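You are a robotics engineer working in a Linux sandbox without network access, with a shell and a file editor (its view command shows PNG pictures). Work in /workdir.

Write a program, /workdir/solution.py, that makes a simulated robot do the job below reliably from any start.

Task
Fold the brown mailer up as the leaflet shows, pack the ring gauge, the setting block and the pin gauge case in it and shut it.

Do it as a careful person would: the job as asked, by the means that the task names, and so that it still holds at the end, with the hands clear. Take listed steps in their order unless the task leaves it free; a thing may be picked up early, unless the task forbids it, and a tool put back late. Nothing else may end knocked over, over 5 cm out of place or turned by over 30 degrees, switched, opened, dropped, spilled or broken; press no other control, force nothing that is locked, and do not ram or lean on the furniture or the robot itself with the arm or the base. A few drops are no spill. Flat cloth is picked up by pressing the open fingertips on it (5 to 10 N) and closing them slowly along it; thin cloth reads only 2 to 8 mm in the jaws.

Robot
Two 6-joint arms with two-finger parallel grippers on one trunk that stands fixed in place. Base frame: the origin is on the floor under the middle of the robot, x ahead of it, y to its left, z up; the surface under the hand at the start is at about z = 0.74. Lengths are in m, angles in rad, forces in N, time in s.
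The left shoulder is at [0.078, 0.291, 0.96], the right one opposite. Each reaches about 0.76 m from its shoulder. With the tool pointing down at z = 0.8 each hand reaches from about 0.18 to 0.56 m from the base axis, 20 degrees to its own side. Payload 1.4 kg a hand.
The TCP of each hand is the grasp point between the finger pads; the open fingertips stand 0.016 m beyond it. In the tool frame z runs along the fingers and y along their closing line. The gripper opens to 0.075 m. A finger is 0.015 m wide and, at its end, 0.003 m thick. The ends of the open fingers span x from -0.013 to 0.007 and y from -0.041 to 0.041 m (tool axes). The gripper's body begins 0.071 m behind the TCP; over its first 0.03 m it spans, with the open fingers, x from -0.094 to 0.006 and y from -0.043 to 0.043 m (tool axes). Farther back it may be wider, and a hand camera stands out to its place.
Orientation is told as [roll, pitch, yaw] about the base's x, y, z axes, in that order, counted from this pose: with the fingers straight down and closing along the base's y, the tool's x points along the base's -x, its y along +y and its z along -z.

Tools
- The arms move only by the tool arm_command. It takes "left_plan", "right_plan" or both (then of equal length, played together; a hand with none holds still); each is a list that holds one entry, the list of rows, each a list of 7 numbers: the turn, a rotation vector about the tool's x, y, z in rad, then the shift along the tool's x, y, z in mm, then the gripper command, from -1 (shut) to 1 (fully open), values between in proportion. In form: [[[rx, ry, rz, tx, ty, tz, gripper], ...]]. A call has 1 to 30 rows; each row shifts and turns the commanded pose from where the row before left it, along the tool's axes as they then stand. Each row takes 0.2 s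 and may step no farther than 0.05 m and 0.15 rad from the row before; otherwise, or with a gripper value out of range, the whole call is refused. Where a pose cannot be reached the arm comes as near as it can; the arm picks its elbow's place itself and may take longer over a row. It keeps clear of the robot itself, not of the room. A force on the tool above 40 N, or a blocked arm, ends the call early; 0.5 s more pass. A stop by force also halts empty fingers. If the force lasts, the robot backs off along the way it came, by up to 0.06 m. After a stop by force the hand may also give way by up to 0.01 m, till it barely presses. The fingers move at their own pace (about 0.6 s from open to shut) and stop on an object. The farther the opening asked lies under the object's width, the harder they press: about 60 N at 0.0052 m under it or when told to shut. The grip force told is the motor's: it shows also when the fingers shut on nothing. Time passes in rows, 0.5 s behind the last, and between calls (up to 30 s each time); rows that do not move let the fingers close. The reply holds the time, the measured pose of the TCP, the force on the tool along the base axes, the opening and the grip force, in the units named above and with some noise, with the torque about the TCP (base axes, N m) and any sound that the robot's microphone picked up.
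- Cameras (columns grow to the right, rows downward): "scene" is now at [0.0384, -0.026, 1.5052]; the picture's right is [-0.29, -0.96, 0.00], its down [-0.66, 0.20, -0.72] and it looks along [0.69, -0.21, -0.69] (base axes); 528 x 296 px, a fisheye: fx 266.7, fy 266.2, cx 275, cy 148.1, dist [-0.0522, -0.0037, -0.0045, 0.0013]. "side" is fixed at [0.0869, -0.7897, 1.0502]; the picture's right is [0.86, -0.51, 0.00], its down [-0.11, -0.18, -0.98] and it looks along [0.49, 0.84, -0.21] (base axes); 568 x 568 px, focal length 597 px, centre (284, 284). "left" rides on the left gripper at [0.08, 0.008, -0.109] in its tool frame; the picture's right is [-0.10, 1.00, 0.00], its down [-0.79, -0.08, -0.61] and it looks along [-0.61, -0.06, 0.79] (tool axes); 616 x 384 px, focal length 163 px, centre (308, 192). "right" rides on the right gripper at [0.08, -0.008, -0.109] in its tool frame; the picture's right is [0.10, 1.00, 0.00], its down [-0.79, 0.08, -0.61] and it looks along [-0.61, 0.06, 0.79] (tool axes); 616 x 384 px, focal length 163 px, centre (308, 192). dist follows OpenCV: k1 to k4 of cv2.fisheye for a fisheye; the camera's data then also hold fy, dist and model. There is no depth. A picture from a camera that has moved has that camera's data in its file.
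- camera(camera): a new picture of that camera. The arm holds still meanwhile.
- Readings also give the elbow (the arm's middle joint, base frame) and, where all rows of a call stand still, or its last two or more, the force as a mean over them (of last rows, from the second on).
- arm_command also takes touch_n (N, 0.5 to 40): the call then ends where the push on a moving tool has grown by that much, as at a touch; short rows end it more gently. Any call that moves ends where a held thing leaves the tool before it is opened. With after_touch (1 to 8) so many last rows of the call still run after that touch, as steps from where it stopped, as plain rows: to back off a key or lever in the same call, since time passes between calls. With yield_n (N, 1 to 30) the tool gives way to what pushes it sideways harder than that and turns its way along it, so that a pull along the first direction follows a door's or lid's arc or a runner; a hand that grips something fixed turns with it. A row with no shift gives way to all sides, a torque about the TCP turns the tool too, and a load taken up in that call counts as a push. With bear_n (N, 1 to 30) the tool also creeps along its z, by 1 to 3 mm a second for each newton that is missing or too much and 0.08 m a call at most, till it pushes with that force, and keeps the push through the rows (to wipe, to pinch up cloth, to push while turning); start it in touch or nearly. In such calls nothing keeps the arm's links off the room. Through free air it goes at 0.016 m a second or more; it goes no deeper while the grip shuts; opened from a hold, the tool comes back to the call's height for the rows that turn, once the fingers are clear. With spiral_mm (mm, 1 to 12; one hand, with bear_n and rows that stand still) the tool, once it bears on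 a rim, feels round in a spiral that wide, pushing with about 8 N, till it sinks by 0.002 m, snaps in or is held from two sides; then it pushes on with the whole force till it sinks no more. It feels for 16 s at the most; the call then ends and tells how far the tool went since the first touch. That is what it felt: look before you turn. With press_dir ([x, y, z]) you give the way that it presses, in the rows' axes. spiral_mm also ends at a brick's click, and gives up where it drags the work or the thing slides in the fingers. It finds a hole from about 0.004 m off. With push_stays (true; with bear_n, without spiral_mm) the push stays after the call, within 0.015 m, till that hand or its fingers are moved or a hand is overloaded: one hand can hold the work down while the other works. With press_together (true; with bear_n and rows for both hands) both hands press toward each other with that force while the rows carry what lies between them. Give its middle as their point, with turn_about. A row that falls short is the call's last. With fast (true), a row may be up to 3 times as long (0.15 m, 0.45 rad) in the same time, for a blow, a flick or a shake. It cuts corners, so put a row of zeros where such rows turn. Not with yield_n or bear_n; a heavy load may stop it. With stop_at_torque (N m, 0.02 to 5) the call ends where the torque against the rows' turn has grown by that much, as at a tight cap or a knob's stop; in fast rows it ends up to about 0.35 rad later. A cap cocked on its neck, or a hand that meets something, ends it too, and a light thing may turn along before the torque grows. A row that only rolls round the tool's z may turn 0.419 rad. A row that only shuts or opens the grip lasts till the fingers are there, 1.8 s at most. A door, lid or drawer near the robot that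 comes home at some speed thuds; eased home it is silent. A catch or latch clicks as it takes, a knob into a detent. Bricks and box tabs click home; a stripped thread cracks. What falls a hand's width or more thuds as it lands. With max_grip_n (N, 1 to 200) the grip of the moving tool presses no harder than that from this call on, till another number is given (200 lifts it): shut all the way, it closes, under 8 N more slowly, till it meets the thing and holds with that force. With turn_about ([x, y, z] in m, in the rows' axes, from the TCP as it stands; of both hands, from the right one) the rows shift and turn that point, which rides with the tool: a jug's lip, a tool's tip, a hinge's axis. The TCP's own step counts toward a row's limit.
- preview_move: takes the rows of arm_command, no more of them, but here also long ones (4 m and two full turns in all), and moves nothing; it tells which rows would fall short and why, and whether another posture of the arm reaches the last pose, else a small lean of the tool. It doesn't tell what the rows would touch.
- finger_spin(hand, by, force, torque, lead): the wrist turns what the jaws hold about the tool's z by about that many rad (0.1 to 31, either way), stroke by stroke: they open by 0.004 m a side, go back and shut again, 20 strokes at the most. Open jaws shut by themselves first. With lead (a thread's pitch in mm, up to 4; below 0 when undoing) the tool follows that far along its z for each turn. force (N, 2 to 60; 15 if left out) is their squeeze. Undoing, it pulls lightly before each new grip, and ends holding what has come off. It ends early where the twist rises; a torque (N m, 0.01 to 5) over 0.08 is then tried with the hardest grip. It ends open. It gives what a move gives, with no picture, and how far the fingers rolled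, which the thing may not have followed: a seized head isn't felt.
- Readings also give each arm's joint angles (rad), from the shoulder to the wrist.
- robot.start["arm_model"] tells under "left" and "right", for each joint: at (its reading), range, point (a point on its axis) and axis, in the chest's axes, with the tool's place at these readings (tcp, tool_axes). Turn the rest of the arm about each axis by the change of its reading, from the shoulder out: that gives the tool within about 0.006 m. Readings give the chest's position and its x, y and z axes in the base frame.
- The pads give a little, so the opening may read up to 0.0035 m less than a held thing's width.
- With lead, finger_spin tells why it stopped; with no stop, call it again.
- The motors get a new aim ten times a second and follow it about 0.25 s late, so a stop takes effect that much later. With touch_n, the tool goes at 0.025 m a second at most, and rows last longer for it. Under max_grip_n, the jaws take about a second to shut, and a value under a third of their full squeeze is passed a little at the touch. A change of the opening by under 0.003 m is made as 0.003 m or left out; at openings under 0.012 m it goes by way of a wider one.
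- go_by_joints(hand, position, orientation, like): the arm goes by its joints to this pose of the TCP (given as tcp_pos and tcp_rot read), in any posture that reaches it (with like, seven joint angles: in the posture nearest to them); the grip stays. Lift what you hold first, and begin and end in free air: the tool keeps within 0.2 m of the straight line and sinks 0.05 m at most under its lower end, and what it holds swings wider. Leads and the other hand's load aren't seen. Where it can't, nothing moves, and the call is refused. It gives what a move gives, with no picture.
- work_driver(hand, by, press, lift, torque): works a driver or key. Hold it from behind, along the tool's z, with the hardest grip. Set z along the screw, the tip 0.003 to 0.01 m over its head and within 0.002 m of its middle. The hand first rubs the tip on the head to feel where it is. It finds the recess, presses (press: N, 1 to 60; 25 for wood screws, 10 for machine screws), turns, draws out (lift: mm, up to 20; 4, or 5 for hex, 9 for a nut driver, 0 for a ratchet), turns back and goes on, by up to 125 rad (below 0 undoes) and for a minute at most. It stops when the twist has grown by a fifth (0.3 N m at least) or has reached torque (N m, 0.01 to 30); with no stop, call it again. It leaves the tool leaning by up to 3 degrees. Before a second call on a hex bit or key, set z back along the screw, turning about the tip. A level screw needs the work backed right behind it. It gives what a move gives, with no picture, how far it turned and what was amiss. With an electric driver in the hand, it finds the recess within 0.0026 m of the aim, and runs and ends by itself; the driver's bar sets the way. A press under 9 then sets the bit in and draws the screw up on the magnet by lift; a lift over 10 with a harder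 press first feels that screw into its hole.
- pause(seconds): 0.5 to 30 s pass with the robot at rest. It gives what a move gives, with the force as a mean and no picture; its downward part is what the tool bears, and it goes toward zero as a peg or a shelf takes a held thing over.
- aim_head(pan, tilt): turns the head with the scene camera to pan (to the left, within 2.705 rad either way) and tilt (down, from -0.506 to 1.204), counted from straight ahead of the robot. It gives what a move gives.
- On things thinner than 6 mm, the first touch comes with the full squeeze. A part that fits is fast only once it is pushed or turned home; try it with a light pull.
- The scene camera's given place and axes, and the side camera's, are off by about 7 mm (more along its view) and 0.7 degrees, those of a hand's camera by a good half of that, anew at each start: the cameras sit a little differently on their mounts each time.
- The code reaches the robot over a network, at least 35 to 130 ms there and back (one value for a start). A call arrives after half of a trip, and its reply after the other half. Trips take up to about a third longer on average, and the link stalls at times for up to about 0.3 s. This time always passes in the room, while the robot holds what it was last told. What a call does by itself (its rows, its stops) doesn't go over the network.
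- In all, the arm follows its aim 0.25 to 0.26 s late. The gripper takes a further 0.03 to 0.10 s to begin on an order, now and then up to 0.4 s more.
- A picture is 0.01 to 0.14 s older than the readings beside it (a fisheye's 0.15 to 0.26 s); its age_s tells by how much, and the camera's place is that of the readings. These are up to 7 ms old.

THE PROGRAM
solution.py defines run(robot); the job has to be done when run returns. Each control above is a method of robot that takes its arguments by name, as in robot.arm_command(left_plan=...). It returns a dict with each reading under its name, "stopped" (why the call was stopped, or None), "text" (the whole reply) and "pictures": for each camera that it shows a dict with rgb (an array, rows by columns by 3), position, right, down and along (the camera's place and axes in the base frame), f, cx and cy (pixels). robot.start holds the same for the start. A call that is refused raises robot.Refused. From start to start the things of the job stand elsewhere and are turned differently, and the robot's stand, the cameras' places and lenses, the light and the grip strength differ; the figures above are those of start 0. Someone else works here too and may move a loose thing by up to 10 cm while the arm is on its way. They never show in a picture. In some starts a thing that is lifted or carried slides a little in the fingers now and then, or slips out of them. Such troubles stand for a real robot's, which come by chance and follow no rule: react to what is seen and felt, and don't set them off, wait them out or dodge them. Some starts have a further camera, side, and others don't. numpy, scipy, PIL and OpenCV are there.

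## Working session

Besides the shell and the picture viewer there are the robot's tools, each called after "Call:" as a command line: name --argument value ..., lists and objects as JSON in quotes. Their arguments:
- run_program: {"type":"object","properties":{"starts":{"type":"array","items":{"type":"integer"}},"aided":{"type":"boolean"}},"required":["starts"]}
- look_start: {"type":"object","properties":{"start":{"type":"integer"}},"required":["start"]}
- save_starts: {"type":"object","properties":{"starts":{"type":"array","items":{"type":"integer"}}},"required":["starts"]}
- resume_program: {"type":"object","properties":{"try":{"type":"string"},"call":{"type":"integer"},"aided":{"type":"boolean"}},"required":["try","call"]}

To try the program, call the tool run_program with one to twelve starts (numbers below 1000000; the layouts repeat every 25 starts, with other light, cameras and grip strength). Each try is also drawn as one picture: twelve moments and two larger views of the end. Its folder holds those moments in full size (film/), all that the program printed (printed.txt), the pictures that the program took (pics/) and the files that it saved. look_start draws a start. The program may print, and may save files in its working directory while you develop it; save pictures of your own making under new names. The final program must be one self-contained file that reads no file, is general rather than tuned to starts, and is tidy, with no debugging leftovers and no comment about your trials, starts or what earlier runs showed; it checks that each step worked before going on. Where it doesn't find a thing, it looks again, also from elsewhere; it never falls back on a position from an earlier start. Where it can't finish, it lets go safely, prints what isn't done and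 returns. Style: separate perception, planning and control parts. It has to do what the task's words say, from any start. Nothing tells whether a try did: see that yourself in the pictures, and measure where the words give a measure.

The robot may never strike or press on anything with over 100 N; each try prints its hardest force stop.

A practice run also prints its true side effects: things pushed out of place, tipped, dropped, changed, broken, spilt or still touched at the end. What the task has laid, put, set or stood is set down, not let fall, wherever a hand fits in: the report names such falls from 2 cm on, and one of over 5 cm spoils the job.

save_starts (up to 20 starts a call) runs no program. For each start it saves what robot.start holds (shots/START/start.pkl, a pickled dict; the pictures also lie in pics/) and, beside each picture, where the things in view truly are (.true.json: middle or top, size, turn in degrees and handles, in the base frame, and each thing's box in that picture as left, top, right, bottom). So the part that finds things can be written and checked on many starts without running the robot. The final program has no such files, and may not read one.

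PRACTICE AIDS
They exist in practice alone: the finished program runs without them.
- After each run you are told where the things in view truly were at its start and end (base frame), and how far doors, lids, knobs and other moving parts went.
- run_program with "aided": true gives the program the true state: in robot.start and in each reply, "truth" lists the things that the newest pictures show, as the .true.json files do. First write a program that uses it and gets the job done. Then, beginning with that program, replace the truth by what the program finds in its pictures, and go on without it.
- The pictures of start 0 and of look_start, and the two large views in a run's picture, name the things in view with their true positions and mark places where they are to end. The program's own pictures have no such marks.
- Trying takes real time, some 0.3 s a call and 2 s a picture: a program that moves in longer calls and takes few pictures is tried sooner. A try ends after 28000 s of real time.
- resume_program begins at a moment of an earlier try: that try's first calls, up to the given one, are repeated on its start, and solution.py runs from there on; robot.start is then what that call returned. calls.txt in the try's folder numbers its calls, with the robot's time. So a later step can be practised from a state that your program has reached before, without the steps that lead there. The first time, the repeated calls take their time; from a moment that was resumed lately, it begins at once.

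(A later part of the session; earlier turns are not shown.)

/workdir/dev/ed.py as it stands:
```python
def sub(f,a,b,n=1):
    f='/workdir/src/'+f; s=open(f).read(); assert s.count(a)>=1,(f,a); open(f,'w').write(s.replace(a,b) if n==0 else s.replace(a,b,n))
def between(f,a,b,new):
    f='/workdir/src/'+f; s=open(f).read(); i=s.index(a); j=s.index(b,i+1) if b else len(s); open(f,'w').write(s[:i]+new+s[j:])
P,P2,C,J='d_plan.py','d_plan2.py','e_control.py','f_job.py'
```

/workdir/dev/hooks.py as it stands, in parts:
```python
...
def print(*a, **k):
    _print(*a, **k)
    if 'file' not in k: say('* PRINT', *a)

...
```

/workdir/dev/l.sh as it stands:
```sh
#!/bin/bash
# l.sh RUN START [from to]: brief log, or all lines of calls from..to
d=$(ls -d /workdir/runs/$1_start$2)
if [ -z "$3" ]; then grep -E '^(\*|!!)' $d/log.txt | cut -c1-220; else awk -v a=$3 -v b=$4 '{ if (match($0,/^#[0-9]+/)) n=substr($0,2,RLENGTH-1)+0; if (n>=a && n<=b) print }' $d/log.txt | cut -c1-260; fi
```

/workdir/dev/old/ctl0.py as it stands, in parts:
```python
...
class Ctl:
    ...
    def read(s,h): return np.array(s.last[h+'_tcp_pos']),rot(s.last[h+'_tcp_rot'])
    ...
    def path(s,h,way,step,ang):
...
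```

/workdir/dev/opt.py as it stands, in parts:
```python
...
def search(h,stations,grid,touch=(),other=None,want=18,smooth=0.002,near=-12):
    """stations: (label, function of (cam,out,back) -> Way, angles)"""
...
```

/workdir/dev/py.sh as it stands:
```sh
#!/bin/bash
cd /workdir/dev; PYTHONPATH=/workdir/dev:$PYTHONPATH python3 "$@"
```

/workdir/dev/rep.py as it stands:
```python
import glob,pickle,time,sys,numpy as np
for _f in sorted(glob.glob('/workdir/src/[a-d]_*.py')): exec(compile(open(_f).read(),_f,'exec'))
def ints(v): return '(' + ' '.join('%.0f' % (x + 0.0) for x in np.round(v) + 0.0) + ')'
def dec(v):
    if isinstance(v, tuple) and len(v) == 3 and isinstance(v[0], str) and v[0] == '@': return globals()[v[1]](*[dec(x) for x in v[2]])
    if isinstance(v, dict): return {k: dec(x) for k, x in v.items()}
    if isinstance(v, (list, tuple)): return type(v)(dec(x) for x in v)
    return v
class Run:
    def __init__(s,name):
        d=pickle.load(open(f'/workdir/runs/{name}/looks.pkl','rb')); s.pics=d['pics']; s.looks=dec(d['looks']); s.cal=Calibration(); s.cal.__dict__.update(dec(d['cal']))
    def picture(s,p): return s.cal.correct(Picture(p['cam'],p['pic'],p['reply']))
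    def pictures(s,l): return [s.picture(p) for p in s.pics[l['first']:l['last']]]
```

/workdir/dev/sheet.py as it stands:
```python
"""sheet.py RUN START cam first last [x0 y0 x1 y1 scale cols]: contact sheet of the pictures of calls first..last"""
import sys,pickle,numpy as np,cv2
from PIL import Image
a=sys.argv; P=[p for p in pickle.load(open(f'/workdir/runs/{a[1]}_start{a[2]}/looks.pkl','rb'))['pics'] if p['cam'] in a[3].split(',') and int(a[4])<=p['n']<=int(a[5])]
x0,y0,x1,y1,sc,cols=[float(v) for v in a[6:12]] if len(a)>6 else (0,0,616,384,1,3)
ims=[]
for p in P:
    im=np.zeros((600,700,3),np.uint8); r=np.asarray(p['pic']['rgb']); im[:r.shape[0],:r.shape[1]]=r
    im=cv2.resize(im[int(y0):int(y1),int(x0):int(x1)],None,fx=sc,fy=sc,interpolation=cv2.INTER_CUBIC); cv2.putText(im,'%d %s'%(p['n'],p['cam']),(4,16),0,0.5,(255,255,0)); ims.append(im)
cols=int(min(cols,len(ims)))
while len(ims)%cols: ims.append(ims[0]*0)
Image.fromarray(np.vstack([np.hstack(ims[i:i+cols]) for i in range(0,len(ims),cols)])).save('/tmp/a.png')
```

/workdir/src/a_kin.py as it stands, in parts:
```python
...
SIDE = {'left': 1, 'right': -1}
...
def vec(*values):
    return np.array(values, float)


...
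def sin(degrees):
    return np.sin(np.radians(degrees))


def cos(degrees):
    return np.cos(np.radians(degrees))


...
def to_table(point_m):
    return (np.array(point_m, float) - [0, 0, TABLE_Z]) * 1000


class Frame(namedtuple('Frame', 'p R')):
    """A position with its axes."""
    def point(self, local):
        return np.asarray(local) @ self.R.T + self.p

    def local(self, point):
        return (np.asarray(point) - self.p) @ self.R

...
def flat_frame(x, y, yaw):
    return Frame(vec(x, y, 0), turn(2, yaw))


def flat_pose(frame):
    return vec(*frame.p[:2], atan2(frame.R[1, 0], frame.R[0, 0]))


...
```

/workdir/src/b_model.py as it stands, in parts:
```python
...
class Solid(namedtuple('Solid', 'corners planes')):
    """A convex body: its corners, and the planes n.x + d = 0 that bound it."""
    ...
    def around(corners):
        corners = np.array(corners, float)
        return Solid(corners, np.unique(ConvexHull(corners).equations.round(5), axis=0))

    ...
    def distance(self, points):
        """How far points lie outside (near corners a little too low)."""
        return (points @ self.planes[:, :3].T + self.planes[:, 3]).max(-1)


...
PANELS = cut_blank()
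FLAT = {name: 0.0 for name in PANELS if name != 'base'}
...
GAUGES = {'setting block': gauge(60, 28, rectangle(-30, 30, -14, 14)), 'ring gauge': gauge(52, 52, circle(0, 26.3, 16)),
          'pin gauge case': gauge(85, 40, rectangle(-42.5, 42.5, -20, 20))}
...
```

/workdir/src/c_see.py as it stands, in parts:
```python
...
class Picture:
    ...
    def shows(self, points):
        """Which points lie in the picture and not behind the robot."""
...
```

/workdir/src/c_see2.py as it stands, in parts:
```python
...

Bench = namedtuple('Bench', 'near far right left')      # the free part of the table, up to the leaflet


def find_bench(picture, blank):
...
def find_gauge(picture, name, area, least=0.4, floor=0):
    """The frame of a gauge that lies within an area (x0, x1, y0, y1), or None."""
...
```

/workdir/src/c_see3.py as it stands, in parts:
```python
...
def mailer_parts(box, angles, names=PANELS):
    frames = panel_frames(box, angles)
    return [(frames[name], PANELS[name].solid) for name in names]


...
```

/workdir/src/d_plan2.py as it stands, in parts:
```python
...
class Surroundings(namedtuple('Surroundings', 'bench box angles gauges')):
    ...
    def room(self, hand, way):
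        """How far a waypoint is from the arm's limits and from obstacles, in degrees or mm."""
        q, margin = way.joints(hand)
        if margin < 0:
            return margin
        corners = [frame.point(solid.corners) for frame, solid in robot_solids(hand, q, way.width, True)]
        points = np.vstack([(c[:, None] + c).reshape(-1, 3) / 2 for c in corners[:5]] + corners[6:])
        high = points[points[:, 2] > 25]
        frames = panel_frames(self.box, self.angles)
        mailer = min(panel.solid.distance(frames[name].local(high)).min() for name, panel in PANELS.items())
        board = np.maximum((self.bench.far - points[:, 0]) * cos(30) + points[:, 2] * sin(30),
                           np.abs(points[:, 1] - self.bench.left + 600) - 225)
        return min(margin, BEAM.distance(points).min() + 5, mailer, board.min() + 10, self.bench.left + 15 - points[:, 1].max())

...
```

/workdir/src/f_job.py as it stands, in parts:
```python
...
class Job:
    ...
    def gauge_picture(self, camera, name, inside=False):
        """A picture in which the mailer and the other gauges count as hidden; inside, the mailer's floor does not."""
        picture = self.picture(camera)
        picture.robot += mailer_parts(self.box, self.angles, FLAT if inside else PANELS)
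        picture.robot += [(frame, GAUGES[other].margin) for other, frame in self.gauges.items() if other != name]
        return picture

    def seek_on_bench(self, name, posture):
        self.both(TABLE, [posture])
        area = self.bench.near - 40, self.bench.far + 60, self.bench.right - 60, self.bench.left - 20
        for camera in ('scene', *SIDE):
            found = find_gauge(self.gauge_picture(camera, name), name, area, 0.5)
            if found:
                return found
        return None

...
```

```bash
cd /workdir && cat dev/layouts.py; cat dev/dry.py; cat src/a_kin.py | sed -n 1,148p
```

```text
import json,glob,numpy as np,pickle
from flatfit import *
def layout(k):
    T={}
    for f in glob.glob(f'/workdir/shots/{k}/pics/*.true.json'):
        for t in json.load(open(f))['things']: T[t['name']]=t
    o,yaw=truepose(list(T.values()))
    return o,yaw,T
if __name__=='__main__':
  ims=[]
  for k in range(25):
    o,yaw,T=layout(k); R=np.array([[np.cos(yaw),-np.sin(yaw)],[np.sin(yaw),np.cos(yaw)]])
    s='%2d (%.3f %.3f) %4.0f '%(k,*o,np.degrees(yaw))
    for n in ['ring gauge','setting block','pin gauge case']:
        if n in T: s+=' %s %s'%(n[:4],(R.T@(np.array(T[n]['centre'][:2])-o)*1000).round().astype(int))
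    print(s,[n for n in T if not n.startswith('brown') and n not in['ring gauge','setting block','pin gauge case']])
    c=load(f'/workdir/shots/{k}/pics/000_scene')
    im=rectify(c,(0,0),0,(0.1,0.95),(-0.65,0.65),0.0035,0.741).copy()
    P=outline(HALF)@R.T+o
    cv2.polylines(im,[np.c_[(0.65-P[:,1])/0.0035,(0.95-P[:,0])/0.0035].astype(np.int32)],True,(255,0,0))
    for n in ['ring gauge','setting block','pin gauge case']:
        if n in T: p=T[n]['centre']; cv2.circle(im,(int((0.65-p[1])/0.0035),int((0.95-p[0])/0.0035)),8,(255,255,0))
    cv2.putText(im,str(k),(5,20),0,0.7,(0,255,0),2)
    ims.append(im)
  W=np.vstack([np.hstack(ims[i:i+5]) for i in range(0,25,5)]); Image.fromarray(W).save('/tmp/a.png')
"""Dry check of reach and clearances of all strokes. usage: dry.py far near left [steps...]"""
import sys,glob,pickle,geo
from scipy.spatial import cKDTree
for _f in sorted(glob.glob('/workdir/src/*.py')): exec(compile(open(_f).read(),_f,'exec'))
def ints(v): return '('+' '.join('%.0f'%(x+0.0) for x in np.round(v)+0.0)+')'
SHORT={'front':'F','back':'B','lid':'Lid','tuck':'T'}
for s in SIDE:
    for n,k in [('front ear','fe'),('back ear','be'),('outer','o'),('ridge','t'),('inner','i'),('wing','w')]: SHORT[f'{s} {n}']=s[0].upper()+k
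class DryHands(Hands):
    def tip(s,h): return s.aim(h).tip
    def width(s,h): return max(s.aim(h).width,6)
    def play(s,path,options):
        worst={}; job=s.job; s.clicks+=1
        def note(k,v,i,info=''):
            if k not in worst or v<worst[k][0]: worst[k]=(v,i,info)
        for i,pt in enumerate(path):
            for h,w in pt.items():
                row=s.arms[h].row(w); q,m=w.joints(h); note("ik "+h[0],m-3.9,i,ints(q)); note('ik-cmd '+h[0],inverse(h,s.arms[h].command)[1]-1,i)
                if np.linalg.norm(row[:3])>0.1465 or np.linalg.norm(row[3:6])>48.9: note('ROW',-1,i)
            if i%2 and i<len(path)-1: continue
            for h,A in s.arms.items():
                if h in pt or h not in s.pts: s.pts[h]=geo.hand(h,np.radians(A.aim.joints(h)[0]),A.aim.width)
            P={h:np.vstack(v[1:]) for h,v in s.pts.items()}; name=lambda h,j:ints(s.pts[h][0][j]) if j<len(s.pts[h][0]) else 'arm'
            d,k=cKDTree(P['left']).query(P['right'],distance_upper_bound=40); j=d.argmin()
            if np.isfinite(d[j]): note('hands',d[j]-13,i,name('left',k[j])+name('right',j))
            for h in pt:
                t=s.pts[h][0]; far=np.r_[t[:,2]<-12,np.ones(len(s.pts[h][2]),bool)]; idx=np.where(far)[0]; Q=P[h][far]; b=job.bench
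                note('table '+h[0],Q[:,2].min()-5,i,name(h,idx[Q[:,2].argmin()]))
                d=np.hypot(np.maximum(Q[:,0]-160,0),np.maximum(np.abs(Q[:,2]-130)-25,0))+1e3*(Q[:,2]>200); note('beam '+h[0],d.min()-15,i,name(h,idx[d.argmin()]))
                Q2=P[h]; note('wall '+h[0],b.left-Q2[:,1].max()-10,i,name(h,Q2[:,1].argmax()))
                d=np.maximum((b.far-Q2[:,0])*cos(30)+Q2[:,2]*sin(30),np.abs(Q2[:,1]-b.left+600)-215); note('leaflet '+h[0],d.min()-10,i,name(h,d.argmin()))
                if PANELS_TOO and (np.linalg.norm(pt[h].force)==0):
                    for n,(d,j) in geo.panel_dist(Q,{SHORT[k]:v for k,v in job.angles.items()},job.box.p,job.box.R).items(): note(n+' '+h[0],d-5,i,name(h,idx[j]))
        s.n+=1
        bad=['%s %.0f@%d%s'%(k,v,i,info) for k,(v,i,info) in worst.items() if v<0]
        if bad: print(' ',s.n,job.tag,'[%d]'%len(path),*[h[0]+ints(job.box.local(s.aim(h).tip)) for h in path[0]],':','; '.join(bad))
        return len(path)
class Dry(Job):
    def look(s,expected=None,**k): s.angles.update({n:e[0] for n,e in (expected or {}).items()})
    def survey(s):
        s.both(TABLE,[PARK]); s.both(TABLE,[LOOK_OUT]); s.both(TABLE,[PARK])
        above=flat_frame(np.clip(s.box.p[0],345,390),s.places[0].p[1],0)
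        for h in SIDE:
            for v in CALIBRATION_WAYS: s.hands.perform(h,above,[Stroke(30,[v])])
            s.hands.perform(h,TABLE,[Stroke(30,[PARK])])
    def clear_table(s): s.both(s.box,[STANDBY])
    def pack(s,name): s.let_go(); s.both(TABLE,[PARK]); [s.do(h,[Stroke(30,OVER_TRAY+OVER_TRAY[:1])]) for h in SIDE]
class Fake:
    pause=staticmethod(lambda **k:None); start=pickle.load(open('/workdir/shots/2/start.pkl','rb'))
PANELS_TOO='P' in sys.argv
far,near,left=map(float,sys.argv[1:4]); job=Dry(Fake); job.hands=DryHands(Fake,job.calibration); job.hands.job=job; job.hands.pts={}; job.hands.n=0
job.bench=Bench(near,far,left-1200,left); job.places=work_places(job.bench); job.box=flat_frame((near+far)/2-80,job.places[0].p[1]-20,12)
print('places',*[ints(flat_pose(p)) for p in job.places])
for name,step in job.steps():
    job.tag=name[:22]; step()
print('calls',job.hands.n)
"""Folds the brown mailer, packs the three gauges into it and shuts it.

Lengths are in mm and angles in degrees unless a name says otherwise. The "table frame" is the base frame
lowered to the table top. The "box frame" lies under the middle of the mailer's base, x toward the lid.
"""
import re
from collections import namedtuple
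from contextlib import suppress
from itertools import product

import cv2
import numpy as np
from scipy.ndimage import map_coordinates
from scipy.optimize import least_squares
from scipy.spatial import ConvexHull
from scipy.spatial.transform import Rotation

TABLE_Z = 0.74
SIDE = {'left': 1, 'right': -1}
OTHER = {'left': 'right', 'right': 'left'}


class Trouble(Exception):
    """A step cannot be done."""


class Mishap(Trouble):
    """A move went wrong, and may be tried again."""


# ----------------------------------------------------------------------------------------------------------------
# Geometry of the robot
# ----------------------------------------------------------------------------------------------------------------

def vec(*values):
    return np.array(values, float)


def turn(axis, degrees):
    """Rotation matrix about a coordinate axis (0, 1 or 2)."""
    c, s = np.cos(np.radians(degrees)), np.sin(np.radians(degrees))
    i, j = (axis + 1) % 3, (axis + 2) % 3
    matrix = np.eye(3)
    matrix[i, i], matrix[i, j], matrix[j, i], matrix[j, j] = c, -s, s, c
    return matrix


def sin(degrees):
    return np.sin(np.radians(degrees))


def cos(degrees):
    return np.cos(np.radians(degrees))


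def atan2(y, x):
    return np.degrees(np.arctan2(y, x))


def ramp(x, *table):
    """Interpolates in a table of x, value, x, value, ..."""
    return float(np.interp(x, table[0::2], table[1::2]))


def to_table(point_m):
    return (np.array(point_m, float) - [0, 0, TABLE_Z]) * 1000


class Frame(namedtuple('Frame', 'p R')):
    """A position with its axes."""

    def point(self, local):
        return np.asarray(local) @ self.R.T + self.p

    def local(self, point):
        return (np.asarray(point) - self.p) @ self.R

    def then(self, inner):
        return Frame(self.point(inner.p), self.R @ inner.R)

    def inverse(self):
        return Frame(-self.p @ self.R, self.R.T)


def flat_frame(x, y, yaw):
    return Frame(vec(x, y, 0), turn(2, yaw))


def flat_pose(frame):
    return vec(*frame.p[:2], atan2(frame.R[1, 0], frame.R[0, 0]))


def nudge(change):
    """The frame that is shifted by the first three numbers and turned by the rotation vector of the last three."""
    return Frame(change[:3], Rotation.from_rotvec(change[3:], degrees=True).as_matrix())


TOOL_DOWN = np.diag([-1.0, 1.0, -1.0])
FINGERTIP = vec(0, 0, 16)
LINKS = SHOULDER_LINK, UPPER_ARM, FOREARM, WRIST_LINK = vec(20, 264, 252.24, 74)
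FOREARM_BEND = 13.76
WRIST_TO_TCP = vec(44, 0, 166.3)
JOINT_LOW = vec(-148, -88, 2, -88, 2, -118)
JOINT_HIGH = vec(173, 118, 175, 88, 178, 118)


def shoulder(hand):
    return vec(60, 300 * SIDE[hand], 220)


def skeleton(hand, q):
    """The ends of the arm's four links, from the shoulder to the wrist."""
    slopes = vec(90, q[1], q[1] + q[2] - FOREARM_BEND, q[1] + q[2] + q[3])
    links = np.c_[sin(slopes), np.zeros(4), cos(slopes)] * LINKS[:, None]
    return shoulder(hand) + np.cumsum(links, 0) @ turn(2, SIDE[hand] * q[0])


def forward(hand, q):
    """The TCP's frame for six joint angles."""
    s = SIDE[hand]
    axes = turn(2, -s * q[0]) @ turn(1, q[1] + q[2] + q[3]) @ turn(0, -s * (q[4] - 90)) @ turn(2, -s * q[5])
    return Frame(skeleton(hand, q)[-1] + axes @ WRIST_TO_TCP, axes)


def inverse(hand, tcp):
    """The joint angles for a TCP frame, and how far they are from the nearest limit (negative: out of reach)."""
    s, wrist = SIDE[hand], tcp.p - tcp.R @ WRIST_TO_TCP - shoulder(hand)
    swing = atan2(wrist[1], wrist[0])
    axes = turn(2, -swing) @ tcp.R
    pitch = atan2(axes[0, 2], axes[2, 2]) % 360
    out = np.hypot(wrist[0], wrist[1]) - SHOULDER_LINK - WRIST_LINK * sin(pitch)
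    up = wrist[2] - WRIST_LINK * cos(pitch)
    reach = np.hypot(out, up)
    elbow = np.degrees(np.arccos(np.clip((reach ** 2 - UPPER_ARM ** 2 - FOREARM ** 2) / (2 * UPPER_ARM * FOREARM), -1, 1)))
    lift = atan2(out, up) - atan2(FOREARM * sin(elbow), UPPER_ARM + FOREARM * cos(elbow))
    bend = np.degrees(np.arcsin(np.clip(-axes[1, 2], -1, 1)))
    q = vec(-s * swing, lift, elbow + FOREARM_BEND, pitch - lift - elbow - FOREARM_BEND, 90 - s * bend,
            -s * atan2(axes[1, 0], axes[1, 1]))
    return q, min((q - JOINT_LOW).min(), (JOINT_HIGH - q).min(), (UPPER_ARM + FOREARM - reach) / 2)


def read_tcp(reply, hand):
    axes = Rotation.from_euler('xyz', reply[hand + '_tcp_rot']).as_matrix() @ TOOL_DOWN
    return Frame(to_table(reply[hand + '_tcp_pos']), axes)


def read_joints(reply, hand):
    return inverse(hand, read_tcp(reply, hand))[0]
```

```bash
cd /workdir && PYTHONPATH=dev python3 - <<'EOF'
from ed import *
sub('c_see2.py', '''Bench = namedtuple('Bench', 'near far right left')      # the free part of the table, up to the leaflet

''', '''class Bench(namedtuple('Bench', 'near far right left')):
    """The free part of the table, up to the leaflet."""

    def leaflet(self):
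        """The board that leans at the far end, in the middle of the table."""
        return Frame(vec(self.far, self.left - 600, 0), np.eye(3)), LEAFLET

''')
sub('b_model.py', '''HALO = ''', '''LEAFLET = Solid.around([(x, y, z) for x, z in ((0, 0), (170, 295), (250, 0)) for y in (-225, 225)])
HALO = ''')
sub(P2, '''        board = np.maximum((self.bench.far - points[:, 0]) * cos(30) + points[:, 2] * sin(30),
                           np.abs(points[:, 1] - self.bench.left + 600) - 225)
''', '''        board = LEAFLET.distance(self.bench.leaflet()[0].local(points))
''')
sub(J, '''        picture.robot += mailer_parts(self.box, self.angles, FLAT if inside else PANELS)
''', '''        picture.robot += mailer_parts(self.box, self.angles, FLAT if inside else PANELS) + [self.bench.leaflet()]
''')
sub(J, "area = self.bench.near - 40, self.bench.far + 60, self.bench.right - 60, self.bench.left - 20", "area = self.bench.near + 10, self.bench.far + 80, self.bench.right - 40, self.bench.left - 20")
EOF
cat > dev/t_gauge.py <<'EOF'
from rep import *
from collections import Counter
import os
names=sorted(os.path.basename(os.path.dirname(f)) for f in glob.glob('/workdir/runs/*/looks.pkl'))
names=[n for n in names if n[:3]>=sys.argv[1]]
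tally=Counter()
for name in names:
    log=open(f'/workdir/runs/{name}/log.txt').read(); m=re.search(r'bench \((.*?)\)',log)
    if not m: continue
    bench=Bench(*map(float,m.group(1).split())); R=Run(name)
    if not R.looks: continue
    area=bench.near+10,bench.far+80,bench.right-40,bench.left-20
    last=None
    for i,p in enumerate(R.pics):
        if p['n']<42: continue
        tips=[to_table(p['reply'][h+'_tcp_pos']) for h in SIDE]
        parked=all(t[2]>230 and abs(t[1])>290 for t in tips)
        if not parked and (p['cam']=='scene' or i%5): continue
        l=min(R.looks,key=lambda l:abs(l['n']-p['n']))
        if parked and last==(p['cam'],l['n']) : continue
        last=(p['cam'],l['n'])
        T={t['name']:t for t in (p['reply']['truth']['things'] if isinstance(p['reply']['truth'],dict) else p['reply']['truth'])}
        items={n:(flat_frame(*to_table(T[n]['centre'])[:2],T[n]['yaw']) if n in T else l['items'].get(n)) for n in GAUGES}
        box=flat_frame(*l['pose']); angles={**FLAT,**l['true']}
        for n in GAUGES:
            if items[n] is None: continue
            P=R.picture(p); P.robot+=mailer_parts(box,angles)+[bench.leaflet()]+[(f,GAUGES[o].margin) for o,f in items.items() if o!=n and f is not None]
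            vis=P.shows(items[n].point(GAUGES[n].solid.corners)).mean()
            f=find_gauge(P,n,area,0.5)
            res='none' if f is None else 'ok' if np.linalg.norm((f.p-items[n].p)[:2])<25 else 'FALSE'
            if res=='none' and vis>0.9: res='MISS'
            tally[(p['cam']=='scene',n,res)]+=1
            if res=='FALSE' or res=='MISS' and p['cam']=='scene': print(name,p['n'],p['cam'],n,res,f and ints(flat_pose(f)),'true',ints(items[n].p),'vis %.1f'%vis,'P' if parked else '',flush=True)
for k in sorted(tally): print(k,tally[k])
EOF
time dev/py.sh t_gauge.py 095 2>&1 | tail -70
```

```text
106_start1 114 left setting block FALSE (492 142 18) true (490 389 0) vis 0.0 
106_start1 114 left ring gauge FALSE (688 218 0) true (377 386 0) vis 0.0 
106_start1 130 right setting block FALSE (490 358 165) true (490 389 0) vis 1.0 
106_start1 249 right setting block FALSE (542 -18 60) true (490 389 0) vis 0.4 
106_start1 278 left setting block FALSE (736 245 35) true (490 389 0) vis 0.0 
106_start1 278 left ring gauge FALSE (694 212 0) true (377 386 0) vis 0.0 
106_start1 293 right ring gauge FALSE (646 247 0) true (377 386 0) vis 0.0 
106_start1 362 right setting block FALSE (374 -124 0) true (490 389 0) vis 0.1 
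106_start18 76 scene ring gauge FALSE (488 362 0) true (513 358 0) vis 1.0 P
106_start18 139 right setting block FALSE (350 263 86) true (397 362 0) vis 0.5 
106_start18 206 left pin gauge case FALSE (449 -334 103) true (441 -376 0) vis 0.5 
106_start18 243 left ring gauge FALSE (377 -578 0) true (513 358 0) vis 0.0 
106_start18 287 left setting block FALSE (416 232 86) true (397 362 0) vis 0.5 
106_start18 333 left setting block FALSE (354 120 28) true (397 362 0) vis 0.5 
106_start18 340 scene ring gauge FALSE (488 362 0) true (513 358 0) vis 1.0 P
106_start18 355 left setting block FALSE (487 -614 0) true (400 1 0) vis 0.0 
106_start18 358 scene ring gauge FALSE (488 362 0) true (513 358 0) vis 1.0 P
106_start18 408 left setting block FALSE (368 128 20) true (402 1 0) vis 0.0 
106_start5 183 left setting block FALSE (490 80 151) true (570 262 0) vis 1.0 
106_start5 387 right setting block FALSE (226 -1 81) true (377 -68 0) vis 0.0 
106_start5 431 right ring gauge FALSE (574 450 0) true (377 -17 0) vis 0.0 
106_start7 206 right setting block FALSE (247 -237 152) true (639 321 0) vis 0.0 
106_start7 206 right ring gauge FALSE (382 558 0) true (448 342 0) vis 0.2 
106_start7 251 right pin gauge case FALSE (604 -320 -1) true (626 -335 0) vis 1.0 
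106_start7 392 left setting block FALSE (368 185 2) true (639 321 0) vis 1.0 
110_start28 107 left setting block FALSE (544 86 -165) true (578 358 0) vis 0.8 
110_start28 107 left pin gauge case FALSE (472 -380 54) true (476 -406 0) vis 1.0 
110_start28 228 right setting block FALSE (214 -200 77) true (578 358 0) vis 0.0 
110_start28 371 right setting block FALSE (210 -196 73) true (578 358 0) vis 0.0 
110_start28 371 right ring gauge FALSE (214 467 0) true (485 338 0) vis 0.0 
110_start29 118 left setting block FALSE (796 286 32) true (438 394 0) vis 0.0 
110_start29 118 left ring gauge FALSE (714 226 0) true (348 455 0) vis 0.0 
110_start29 118 left pin gauge case FALSE (431 -381 6) true (447 -425 0) vis 0.9 
110_start29 187 left setting block FALSE (755 274 26) true (438 394 0) vis 0.0 
110_start29 187 left ring gauge FALSE (716 226 0) true (348 455 0) vis 0.0 
110_start29 187 left pin gauge case FALSE (456 -398 105) true (447 -425 0) vis 0.9 
110_start29 225 left setting block FALSE (178 214 97) true (438 394 0) vis 0.0 
110_start29 280 left setting block FALSE (362 248 0) true (438 394 0) vis 0.2 
110_start29 332 left setting block FALSE (414 367 49) true (438 394 0) vis 0.5 
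110_start29 356 left setting block FALSE (366 137 -9) true (438 394 0) vis 1.0 
110_start29 356 left ring gauge FALSE (699 222 0) true (348 455 0) vis 0.6 
110_start31 108 left pin gauge case FALSE (406 -498 97) true (382 -516 0) vis 0.5 
110_start31 137 left ring gauge FALSE (370 -308 0) true (493 340 0) vis 0.0 
110_start31 137 left pin gauge case FALSE (366 -446 114) true (382 -516 0) vis 0.5 
110_start31 215 left setting block FALSE (574 170 51) true (597 161 0) vis 0.6 
110_start31 295 right setting block FALSE (580 138 29) true (597 161 0) vis 0.9 
110_start34 65 right setting block FALSE (400 -644 0) true (534 365 0) vis 0.0 
110_start34 212 left setting block FALSE (750 226 16) true (534 365 0) vis 0.5 
110_start34 212 left pin gauge case FALSE (502 -362 8) true (503 -394 0) vis 0.8 
110_start34 258 left setting block FALSE (750 228 16) true (534 365 0) vis 0.5 
110_start39 200 right ring gauge FALSE (702 10 0) true (599 408 0) vis 0.0 
110_start39 267 left setting block FALSE (892 262 18) true (614 419 0) vis 0.0 
110_start39 293 right ring gauge FALSE (690 36 0) true (599 408 0) vis 0.0 
(False, 'pin gauge case', 'FALSE') 9
(False, 'pin gauge case', 'none') 77
(False, 'pin gauge case', 'ok') 11
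(False, 'ring gauge', 'FALSE') 15
(False, 'ring gauge', 'MISS') 8
(False, 'ring gauge', 'none') 60
(False, 'ring gauge', 'ok') 14
(False, 'setting block', 'FALSE') 34
(False, 'setting block', 'MISS') 5
(False, 'setting block', 'none') 47
(False, 'setting block', 'ok') 11
(True, 'pin gauge case', 'ok') 32
(True, 'ring gauge', 'FALSE') 3
(True, 'ring gauge', 'none') 3
(True, 'ring gauge', 'ok') 26
(True, 'setting block', 'none') 5
(True, 'setting block', 'ok') 27
real	0m26.507s
user	0m49.589s
sys	0m0.701s
```

```bash
cd /workdir && dev/l.sh 106 18 | grep -E "locate|blank"; dev/py.sh sheet.py 106 18 scene 76 76 100 60 260 180 6 1
```

```text
* blank (240 29 -5) bench (208 572 -574 582) places (237 0 0) (375 0 0) offsets (-1 -1 2 3 1 4) (0 -2 2 -1 -2 0)
* locate pin gauge case (432 -368 42) err (-3 1 3)
* locate ring gauge (430 212 0) err (-3 -3 1)
* locate setting block (365 274 111) err (0 0 0)
* locate setting block (378 366 15) err (0 -2 3)
* locate ring gauge (496 366 0) err (2 0 -8)
* locate setting block (378 366 15) err (0 -2 3)
* locate ring gauge (488 362 0) err (-6 -4 -8)
* locate pin gauge case (434 -369 40) err (-2 0 1)
* locate pin gauge case (426 -348 37) err (-3 -1 2)
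```

View /tmp/a.png

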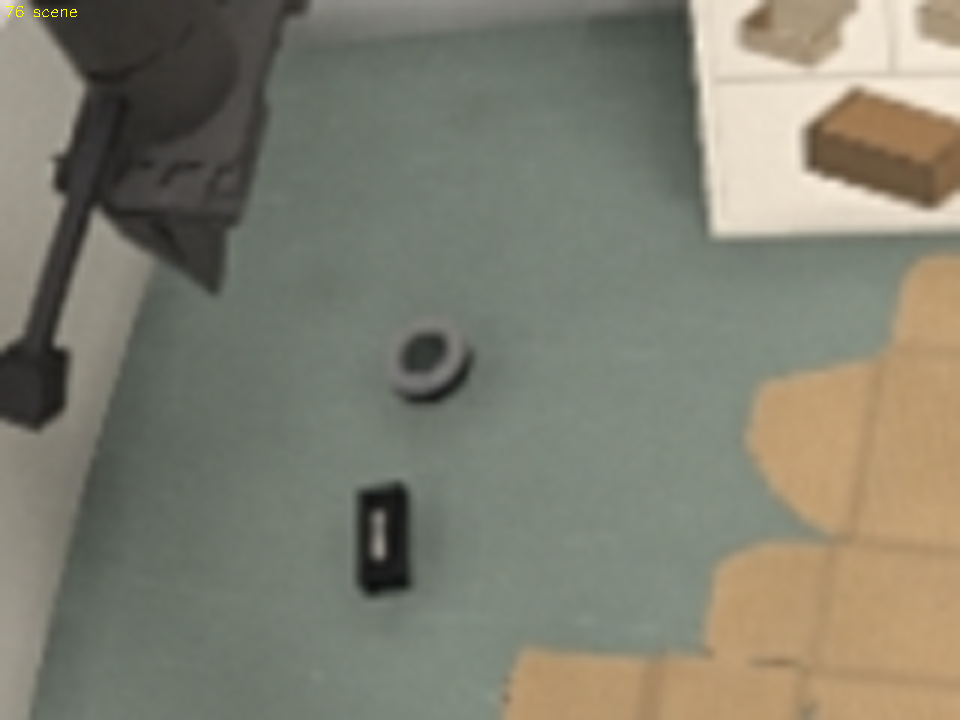

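```bash
cd /workdir && for s in 28 29 31 34; do echo == $s; grep -E "\(38 -?110 (17|19|28)\)" runs/110_start$s/log.txt | cut -c1-125 | head -19; done
```

```text
== 28
#349 | l7 (38 110 28) e(1 -22 22) F(-4 1 10) w38 a(-4 -1 -3)   >> Lbe=89 Lo=89 Lt=29 Li=109 box=(397 1 -6)
#350 | l8 (38 110 17) e(9 -23 25) F(-11 2 27) w37 a(-3 -3 -3)   >> B=75 Lbe=90 Lo=90 Lt=30 Li=110 box=(404 0 -8)
#351 | l13 (38 110 17) e(13 -24 24) F(-7 2 24) w38 a(-3 -4 -2)   >> B=76 Lbe=91 Lt=33
#352 | l7 (38 110 17) e(11 -18 17) F(-8 4 26) w26 a(-2 -3 -3)   >> B=77 Lfe=90 Lbe=90 Lt=40 Li=118
#353 | l17 (38 110 17) e(12 -15 16) F(-4 3 25) w19 a(-2 -3 -2)   >> B=79 Lt=50 Li=116
#354 | l8 (38 110 17) e(9 -10 10) F(-5 8 29) w10 a(-1 -3 -3)   >> Lt=56 Li=123
#355 | l17 (38 110 17) e(5 -11 0) F(0 0 23) w16   >> B=82 Lt=53 Li=121
#356 | l8 (38 110 17) e(1 -10 -5) F(1 6 28) w9 a(-1 0 -4)   >> Lt=58 Li=122
#357 | l17 (38 110 17) e(4 -8 -4) F(1 -2 26) w16   >> B=83 Lt=65 Li=112 Ro=-3 Rt=1 box=(404 1 -8)t1
#358 | l8 (38 110 17) e(1 -10 -6) F(-2 8 28) w10 a(-1 -1 -4)   >> Lt=66 Li=114 Ro=0 Rt=-1 box=(404 1 -8)
#359 | l17 (38 110 17) e(3 -7 -6) F(0 0 27) w16   >> Lt=70 Li=108 Ro=-2 Rt=0
#360 | l8 (38 110 17) e(1 -9 -7) F(-1 6 29) w10 a(-1 0 -4)   >> Lt=69 Li=111 Ro=0 Rt=-1
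#361 | l17 (38 110 17) e(3 -6 -6) F(1 0 27) w16   >> Lt=70 Li=109 Ro=-2 Rt=0
#362 | l8 (38 110 17) e(1 -9 -7) F(-2 8 28) w10 a(-1 -1 -4)   >> Li=111 Ro=0 Rt=-1
#363 | l17 (38 110 17) e(3 -6 -6) F(0 -1 26) w16   >> Li=109 Ro=-1 Rt=0 box=(404 2 -8)
#364 | l8 (38 110 17) e(1 -9 -7) F(-3 9 30) w10 a(-1 -1 -3)   >> Li=110 Ro=0 Rt=-1
#365 | l17 (38 110 17) e(3 -5 -7) F(2 -1 26) w16   >> B=84 Lt=80 Li=99 Ro=-4 Rt=1 Ri=2 box=(404 2 -8)t1
#392 | r7 (38 -110 28) e(-4 -1 0) F(1 0 0) w36   >> Rt=80
#393 | r8 (38 -110 17) e(-4 -1 0) F(0 0 15) w36   >> Rt=93 Ri=88
== 29
#288 | l7 (38 110 28) e(-2 -6 0) F(2 -3 -2) w36   >> Lt=60 Li=112 box=(380 -1 -2)
#289 | l8 (38 110 17) e(-2 -6 1) F(-1 1 15) w36   >> B=83 Lo=89 Lt=72 Li=101
#290 | l13 (38 110 17) e(-2 -11 1) F(0 0 18) w24   >> Lfe=92 Lbe=92 Lo=90 Lt=70 Li=103
#291 | l7 (38 110 17) e(-2 -11 0) F(-3 2 22) w8 a(-3 1 -1)   >> Lfe=90 Lbe=90 Lt=69 Li=111
#292 | l17 (38 110 17) e(-1 -11 0) F(-2 -2 20) w16   >> Lt=70 Li=109 Ro=-3 Rt=1 box=(380 -1 -2)t1
#293 | l8 (38 110 17) e(-4 -9 -3) F(-3 2 27) w9   >> Lt=71 Ro=0 Rt=-1 box=(380 -1 -2)
#294 | l17 (38 110 17) e(-3 -10 -2) F(-1 -1 26) w16   >> Lt=70 Ro=-3 Rt=1 box=(380 0 -2)t1
#295 | l8 (38 110 17) e(-7 -7 -7) F(-4 0 28) w9   >> Li=110 Ro=0 Rt=-1 box=(380 0 -2)
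#296 | l17 (38 110 17) e(-6 -8 -7) F(-2 -2 25) w15   >> B=86 Lt=91 Li=89 Ro=-5 Rt=2 Ri=2 box=(380 1 -2)t1
#323 | r7 (38 -110 28) e(-1 -1 -1) F(3 2 -1) w36
#324 | r8 (38 -110 17) e(-3 -1 -2) F(0 0 16) w36   >> Rt=94 Ri=86
#325 | r13 (38 -110 17) e(-2 1 -2) F(0 -1 16) w22   >> B=89
#326 | r7 (38 -110 17) e(-3 5 -3) F(-2 -2 21) w9   >> box=(382 5 -1)
#327 | r17 (38 -110 17) e(-1 5 -3) F(0 1 20) w16
== 31
#269 | l7 (38 110 28) e(-3 -7 -2) F(2 -3 -1) w36   >> Lt=67 B=83
#270 | l8 (38 110 17) e(-2 -6 -2) F(1 0 12) w36   >> Lt=78 Li=93
#271 | l13 (38 110 17) e(-2 -13 -2) F(0 0 15) w19   >> Lfe=92 Lbe=92 Lo=90 Lt=74 Li=98 box=(379 0 0)
#272 | l7 (38 110 17) e(-3 -10 -2) F(-2 2 21) w9   >> Lfe=90 Lbe=90 Lt=69 Li=111
#273 | l17 (38 110 17) e(-2 -10 -1) F(-1 -1 19) w16   >> Lt=70 Li=109 Ro=-2 Rt=1 box=(379 1 0)t1
#274 | l8 (38 110 17) e(-5 -6 -5) F(-4 2 27) w9   >> Li=110 Ro=0 Rt=-1 box=(379 1 0)
#275 | l17 (38 110 17) e(-3 -7 -5) F(-2 -2 23) w16   >> Lt=88 Li=91 Ro=-4 Rt=1 Ri=2 B=87 box=(379 1 0)t1
#302 | r7 (38 -110 28) e(-1 -1 -2) F(2 1 0) w36
#303 | r8 (38 -110 17) e(-6 -2 -2) F(-4 -3 17) w36   >> Rt=94 Ri=86
#304 | r13 (38 -110 17) e(-5 1 -3) F(-1 -2 16) w21   >> B=89
#305 | r7 (38 -110 17) e(-6 6 -4) F(-2 -2 22) w9   >> box=(380 4 0)
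#306 | r17 (38 -110 17) e(-4 7 -3) F(-1 1 20) w16
== 34
#293 | l7 (38 110 28) e(-8 -7 -4) F(1 -2 -1) w36   >> Lt=49 Li=122
#294 | l8 (38 110 17) e(-6 -7 1) F(-4 1 18) w36   >> Lt=61 Li=110
#295 | l13 (38 110 17) e(-5 -8 -1) F(-2 1 18) w16   >> Lt=83 Li=97 B=85
#296 | l7 (38 110 17) e(-5 -10 -2) F(-3 2 22) w9   >> Lt=85 Li=96 B=86
#297 | l17 (38 110 17) e(-5 -11 -2) F(-1 -1 20) w15   >> Lt=92 Li=88 Ro=-2 Rt=1 B=88 box=(382 2 -2)t1
#324 | r7 (38 -110 28) e(-1 -2 -1) F(2 1 -1) w36   >> Rt=80 Ri=100
#325 | r8 (38 -110 17) e(-1 -1 -1) F(-1 -2 16) w36   >> F=89 Rt=94 Ri=87
#326 | r13 (38 -110 17) e(-1 5 -1) F(-2 -1 14) w18   >> Ri=86 B=89
#327 | r7 (38 -110 17) e(-1 7 -2) F(-2 -2 21) w9   >> Ri=87
#328 | r17 (38 -110 17) e(0 7 -1) F(-2 1 20) w16   >> Ri=86
```

```bash
cd /workdir && dev/l.sh 110 28 300 349 | cut -c1-175; echo; dev/l.sh 110 34 285 292 | cut -c1-175; echo; dev/l.sh 110 29 282 287 | cut -c1-175
```

```text
#300 | l15 (0 240 120) e(0 2 -1) F(-4 0 0) w70
#301 | l20 (20 10 140) e(0 1 0) F(-2 2 2) w0   >> Lid=1
#302 | l13 (122 10 140) e(6 2 7) F(-4 2 1) w0   >> F=86 B=74 Rfe=88 Rbe=91 Lid=-8 box=(390 3 -7)
#303 | l10 (30 10 140) e(0 1 0) F(2 -2 0) w0   >> F=87 B=72 Ro=1 Lid=-2 box=(390 3 -7)t1
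#304 | l20 (0 240 120) e(1 2 -1) F(-4 -2 0) w70   >> B=73
* look #307 2s box (390 3 -7) err(3 0 0) B=92/73 Lid=-37/-2? Lw=-6/3?
* == lock the left side wall (resume at 307; 643 s real)
#308 | r8 (6 -102 13) e(-3 -2 -5) F(1 0 -2) w34   >> F=86 B=72 Lt=0 Ro=0 box=(391 3 -7)
#309 | r11 (-20 -98 105) e(0 0 2) F(1 -2 -2) w33
#310 | r16 (0 -240 120) e(0 0 -2) F(-1 0 -1) w70
* look #313 2s box (391 3 -7) err(1 1 0) F=84/86? B=80/72? Lid=-13/-2? Lw=-6/3?
#314 | l10 (0 135 10) e(-2 -1 -1) F(1 -1 3) w0 | r10 (0 -135 10) e(-2 -1 -1) F(0 0 2) w0
#315 | l2 (0 135 5) e(-4 1 0) F(-2 0 9) w0 | r2 (0 -135 5) e(-3 -2 0) F(-2 -1 9) w0   >> Rt=0
#316 | l6 (-29 128 5) e(6 3 1) F(4 0 3) w0 | r6 (1 -140 5) e(-3 -1 1) F(0 2 10) w0   >> Lbe=92 box=(387 3 -6)
* look #317 1s box (387 3 -6) err(0 -3 1) Lid=-13/-2? Lw=-6/3
#318 | l6 (-44 130 5) e(6 4 1) F(5 0 2) w0 | r6 (2 -137 5) e(-4 1 1) F(-3 1 10) w0   >> F=84 Lfe=97 box=(382 3 -4)
* look #319 1s box (382 3 -4) err(0 -1 0) Lid=-13/-2? Lw=-6/3?
#320 | l4 (-52 124 5) e(6 4 1) F(5 -2 4) w0 | r4 (5 -141 5) e(-5 1 0) F(-4 0 9) w0   >> F=83 Lfe=102 box=(377 1 -2)
#321 pic scene   >> F=82
* look #321 1s box (377 1 -2) err(1 -1 1) Lid=-13/-2? Lw=-6/3?
#322 | l11 (-35 133 97) e(4 3 0) F(1 -1 -2) w0 | r11 (-2 -138 96) e(-1 2 1) F(0 0 -3) w0   >> Lfe=93
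#323 | l7 (0 240 120) e(0 0 1) F(0 -1 -2) w70 | r7 (0 -240 120) e(-3 1 0) F(0 0 0) w70
* look #324 1s box (377 1 -2) err(1 0 1) Lid=-13/-2? Lw=-6/3
#325 | r9 (-10 -187 12) e(-6 1 -2) F(1 -1 1) w64
#326 | r7 (-10 -187 7) e(-8 -2 -1) F(-4 -3 22) w64
#327 | l14 (-12 240 14) e(-2 1 -1) F(0 -1 2) w44   >> Rt=-1
#328 | l14 (-12 232 6) e(-4 1 0) F(-2 9 6) w45
#329 | l22 (-12 166 85) e(-9 -6 -3) F(1 1 -1) w44   >> Lo=1 Li=0 box=(377 1 -1)
#330 | l12 (-12 236 63) e(2 0 3) F(1 -1 -2) w44
#331 | l12 (0 280 120) e(1 -1 0) F(-2 0 0) w71
* look #334 2s box (377 1 -1) err(0 2 0) Lid=-13/-2? Lw=-6/3 Lt=9/-0 Li=-11/-0
#335 | l14 (-12 240 14) e(-2 -1 -1) F(0 0 2) w44
#336 | l14 (-12 232 6) e(-3 -3 1) F(0 8 6) w44
#337 | l22 (-12 166 85) e(-3 1 -1) F(-2 2 -1) w44   >> Lo=10 Lt=48 Li=23
#338 | l12 (-12 236 63) e(2 -1 3) F(0 -1 -1) w44   >> Lo=1 Lt=21 Li=9
#339 | l12 (0 280 120) e(0 -1 0) F(-1 -1 0) w71
* look #342 2s box (377 1 -1) err(0 2 0) Lid=-13/-2? Lw=-6/3 Lt=10/21 Li=21/9
#343 | l15 (-2 268 18) e(0 0 1) F(-4 -3 2) w0   >> Lo=0
#344 | l3 (-2 230 16) e(-2 -1 0) F(2 1 -1) w0
#345 | l26 (-2 113 102) e(-1 3 -3) F(0 2 -1) w75   >> Lbe=94 Lo=91 Lt=31 Li=13 box=(377 2 -1)
#346 | l12 (-2 85 50) e(1 -1 13) F(-3 2 13) w66   >> Lfe=116 Lbe=101 Lo=93 Lt=38 Li=72
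#347 | l17 (6 100 18) e(-3 -8 36) F(-11 4 30) w29   >> F=81 Lfe=92 Lbe=90 Lo=90 Lt=23 Li=113
#348 | l4 (12 104 21) e(2 -16 26) F(-6 1 19) w35 a(-3 0 -1)   >> B=74 Lt=25 Li=114 box=(380 2 -2)
#349 | l7 (38 110 28) e(1 -22 22) F(-4 1 10) w38 a(-4 -1 -3)   >> Lbe=89 Lo=89 Lt=29 Li=109 box=(397 1 -6)

#287 | l15 (-2 268 18) e(0 1 0) F(-3 -3 2) w0
#288 | l3 (-2 230 16) e(-2 -1 -2) F(2 0 -1) w0
#289 | l26 (-2 113 102) e(-2 2 -4) F(-5 2 1) w75   >> Lo=87 Lt=13 Li=42
#290 | l12 (-2 85 50) e(-7 9 -8) F(0 1 3) w66   >> Lbe=89 Lo=89 Lt=20 Li=121
#291 | l17 (6 100 18) e(-11 -1 5) F(-2 -3 10) w8   >> Lfe=90 Lbe=90 Lo=90 Lt=58 Li=122
#292 | l4 (12 104 21) e(-9 -2 -3) F(-4 0 0) w30   >> Lt=51 Li=121

#282 | l15 (-2 268 18) e(2 -1 1) F(-2 -1 2) w0   >> box=(379 -1 -1)
#283 | l3 (-2 230 16) e(0 -1 -1) F(2 2 -1) w0   >> Lt=24 Li=2
#284 | l26 (-2 113 102) e(0 3 -3) F(-2 3 0) w75   >> Lo=90 Lt=37 Li=5
#285 | l12 (-2 85 50) e(-3 5 -5) F(0 -1 3) w66   >> Lfe=92 Lbe=89 Lo=88 Lt=70 Li=66
#286 | l17 (6 100 18) e(-8 0 5) F(-2 0 12) w8   >> Lfe=90 Lbe=90 Lo=90 Lt=66 Li=114 box=(379 -1 -2)
#287 | l4 (12 104 21) e(-7 -3 -2) F(-3 0 1) w30   >> Lt=61 Li=111
```

```bash
cd /workdir && dev/l.sh 110 28 | sed -n '/crease the back/,/lock the left/p' | cut -c1-140;  dev/l.sh 110 28 268 299 | cut -c1-175
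```

```text
* == crease the back wall (resume at 214; 369 s real)
* look #228 3s box (375 1 0) err(0 2 0) B=86/86? Lid=0/2? Lbe=0/-12 Rbe=0/-12
* == fold the left ears in (resume at 228; 428 s real)
* look #239 2s box (375 1 0) err(-2 2 0) B=60/54? Lbe=94/93 Rbe=0/-9
* look #250 2s box (375 1 0) err(-1 2 -1) F=71/71? Lfe=100/93 Rbe=0/-9
* == fold the right ears in (resume at 250; 494 s real)
* look #253 1s box (375 2 0) err(-1 1 -1) Rbe=0/-9
* look #266 2s box (375 1 0) err(2 1 -1) B=63/54? Rbe=97/93?
* look #277 2s box (375 1 0) err(2 -1 0) F=67/70? Rfe=96/93
* == stand the back wall upright (resume at 277; 562 s real)
* look #296 2s box (375 1 0) err(0 -1 0) F=89/87 B=92/92
* == bend the lid out of the way (resume at 296; 607 s real)
* look #307 2s box (390 3 -7) err(3 0 0) B=92/73 Lid=-37/-2? Lw=-6/3?
* == lock the left side wall (resume at 307; 643 s real)
#268 | r4 (-107 -144 16) e(-5 0 -2) F(2 -1 -2) w0
#269 | r30 (-24 -96 33) e(1 3 2) F(2 -1 -2) w0   >> F=81 Rfe=108
#270 | r30 (-35 -72 32) e(-6 3 -1) F(-1 -1 1) w0   >> F=75 B=62 Rfe=142
#271 | r11 (-61 -56 25) e(-2 -3 -1) F(1 -3 1) w0   >> F=71 Rfe=172
#272 | r21 (-31 -127 29) e(-3 0 -1) F(2 0 -2) w0   >> F=70 Rfe=93
#273 | r3 (-3 -162 42) e(0 0 0) F(-2 0 1) w0
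#274 | r7 (0 -240 120) e(0 1 3) F(1 0 -1) w70
* look #277 2s box (375 1 0) err(2 -1 0) F=67/70? Rfe=96/93
* == stand the back wall upright (resume at 277; 562 s real)
#278 | r20 (151 -132 109) e(-6 0 -4) F(3 -2 0) w0   >> B=63 Lid=0
#279 | r14 (53 -132 141) e(-1 0 -3) F(4 -1 -1) w0   >> Rw=8 Lid=4
#280 | r12 (108 -132 133) e(0 -1 -1) F(-3 0 0) w0   >> Rw=2 Lid=2
#281 | r17 (0 -240 120) e(-2 1 0) F(2 0 0) w70
#282 | r10 (-112 -60 52) e(-3 -4 -5) F(0 0 1) w0
#283 | r9 (-62 -60 56) e(-2 2 0) F(-5 -2 2) w0   >> F=92 B=87
#284 | r6 (-86 -60 56) e(-1 -1 -1) F(3 3 -2) w0   >> F=86
#285 | r9 (0 -240 120) e(-2 -1 0) F(-4 1 -1) w70
#286 | r18 (-4 -98 80) e(-1 1 -1) F(-4 -1 0) w40
#287 | r5 (9 -98 27) e(-4 -2 -3) F(-1 1 2) w40
#288 | r4 (9 -98 27) e(-4 -2 -3) F(-1 1 2) w12
#289 | r7 (9 -98 27) e(-4 -2 -4) F(-1 0 2) w3   >> Rfe=92 Rbe=92
#290 | r9 (9 -98 11) e(-7 -5 -5) F(-1 -1 13) w3   >> F=87 Rfe=89 Rbe=89
#291 | r4 (9 -98 11) e(-7 -5 -5) F(-1 0 16) w3
#292 | l10 (-12 190 57) e(2 -2 2) F(0 0 -1) w64
#293 | l7 (0 240 120) e(4 1 2) F(1 0 -1) w70   >> B=92 Rw=0
* look #296 2s box (375 1 0) err(0 -1 0) F=89/87 B=92/92
* == bend the lid out of the way (resume at 296; 607 s real)
#297 | l15 (20 142 125) e(1 1 -1) F(-2 2 2) w0
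#298 | l12 (110 142 125) e(8 5 4) F(-3 1 0) w0   >> Rbe=90 Lid=-3 Lw=-32 box=(383 1 -4)
#299 | l8 (30 142 125) e(2 4 2) F(4 -1 -1) w0   >> Lfe=92 Lw=3
```

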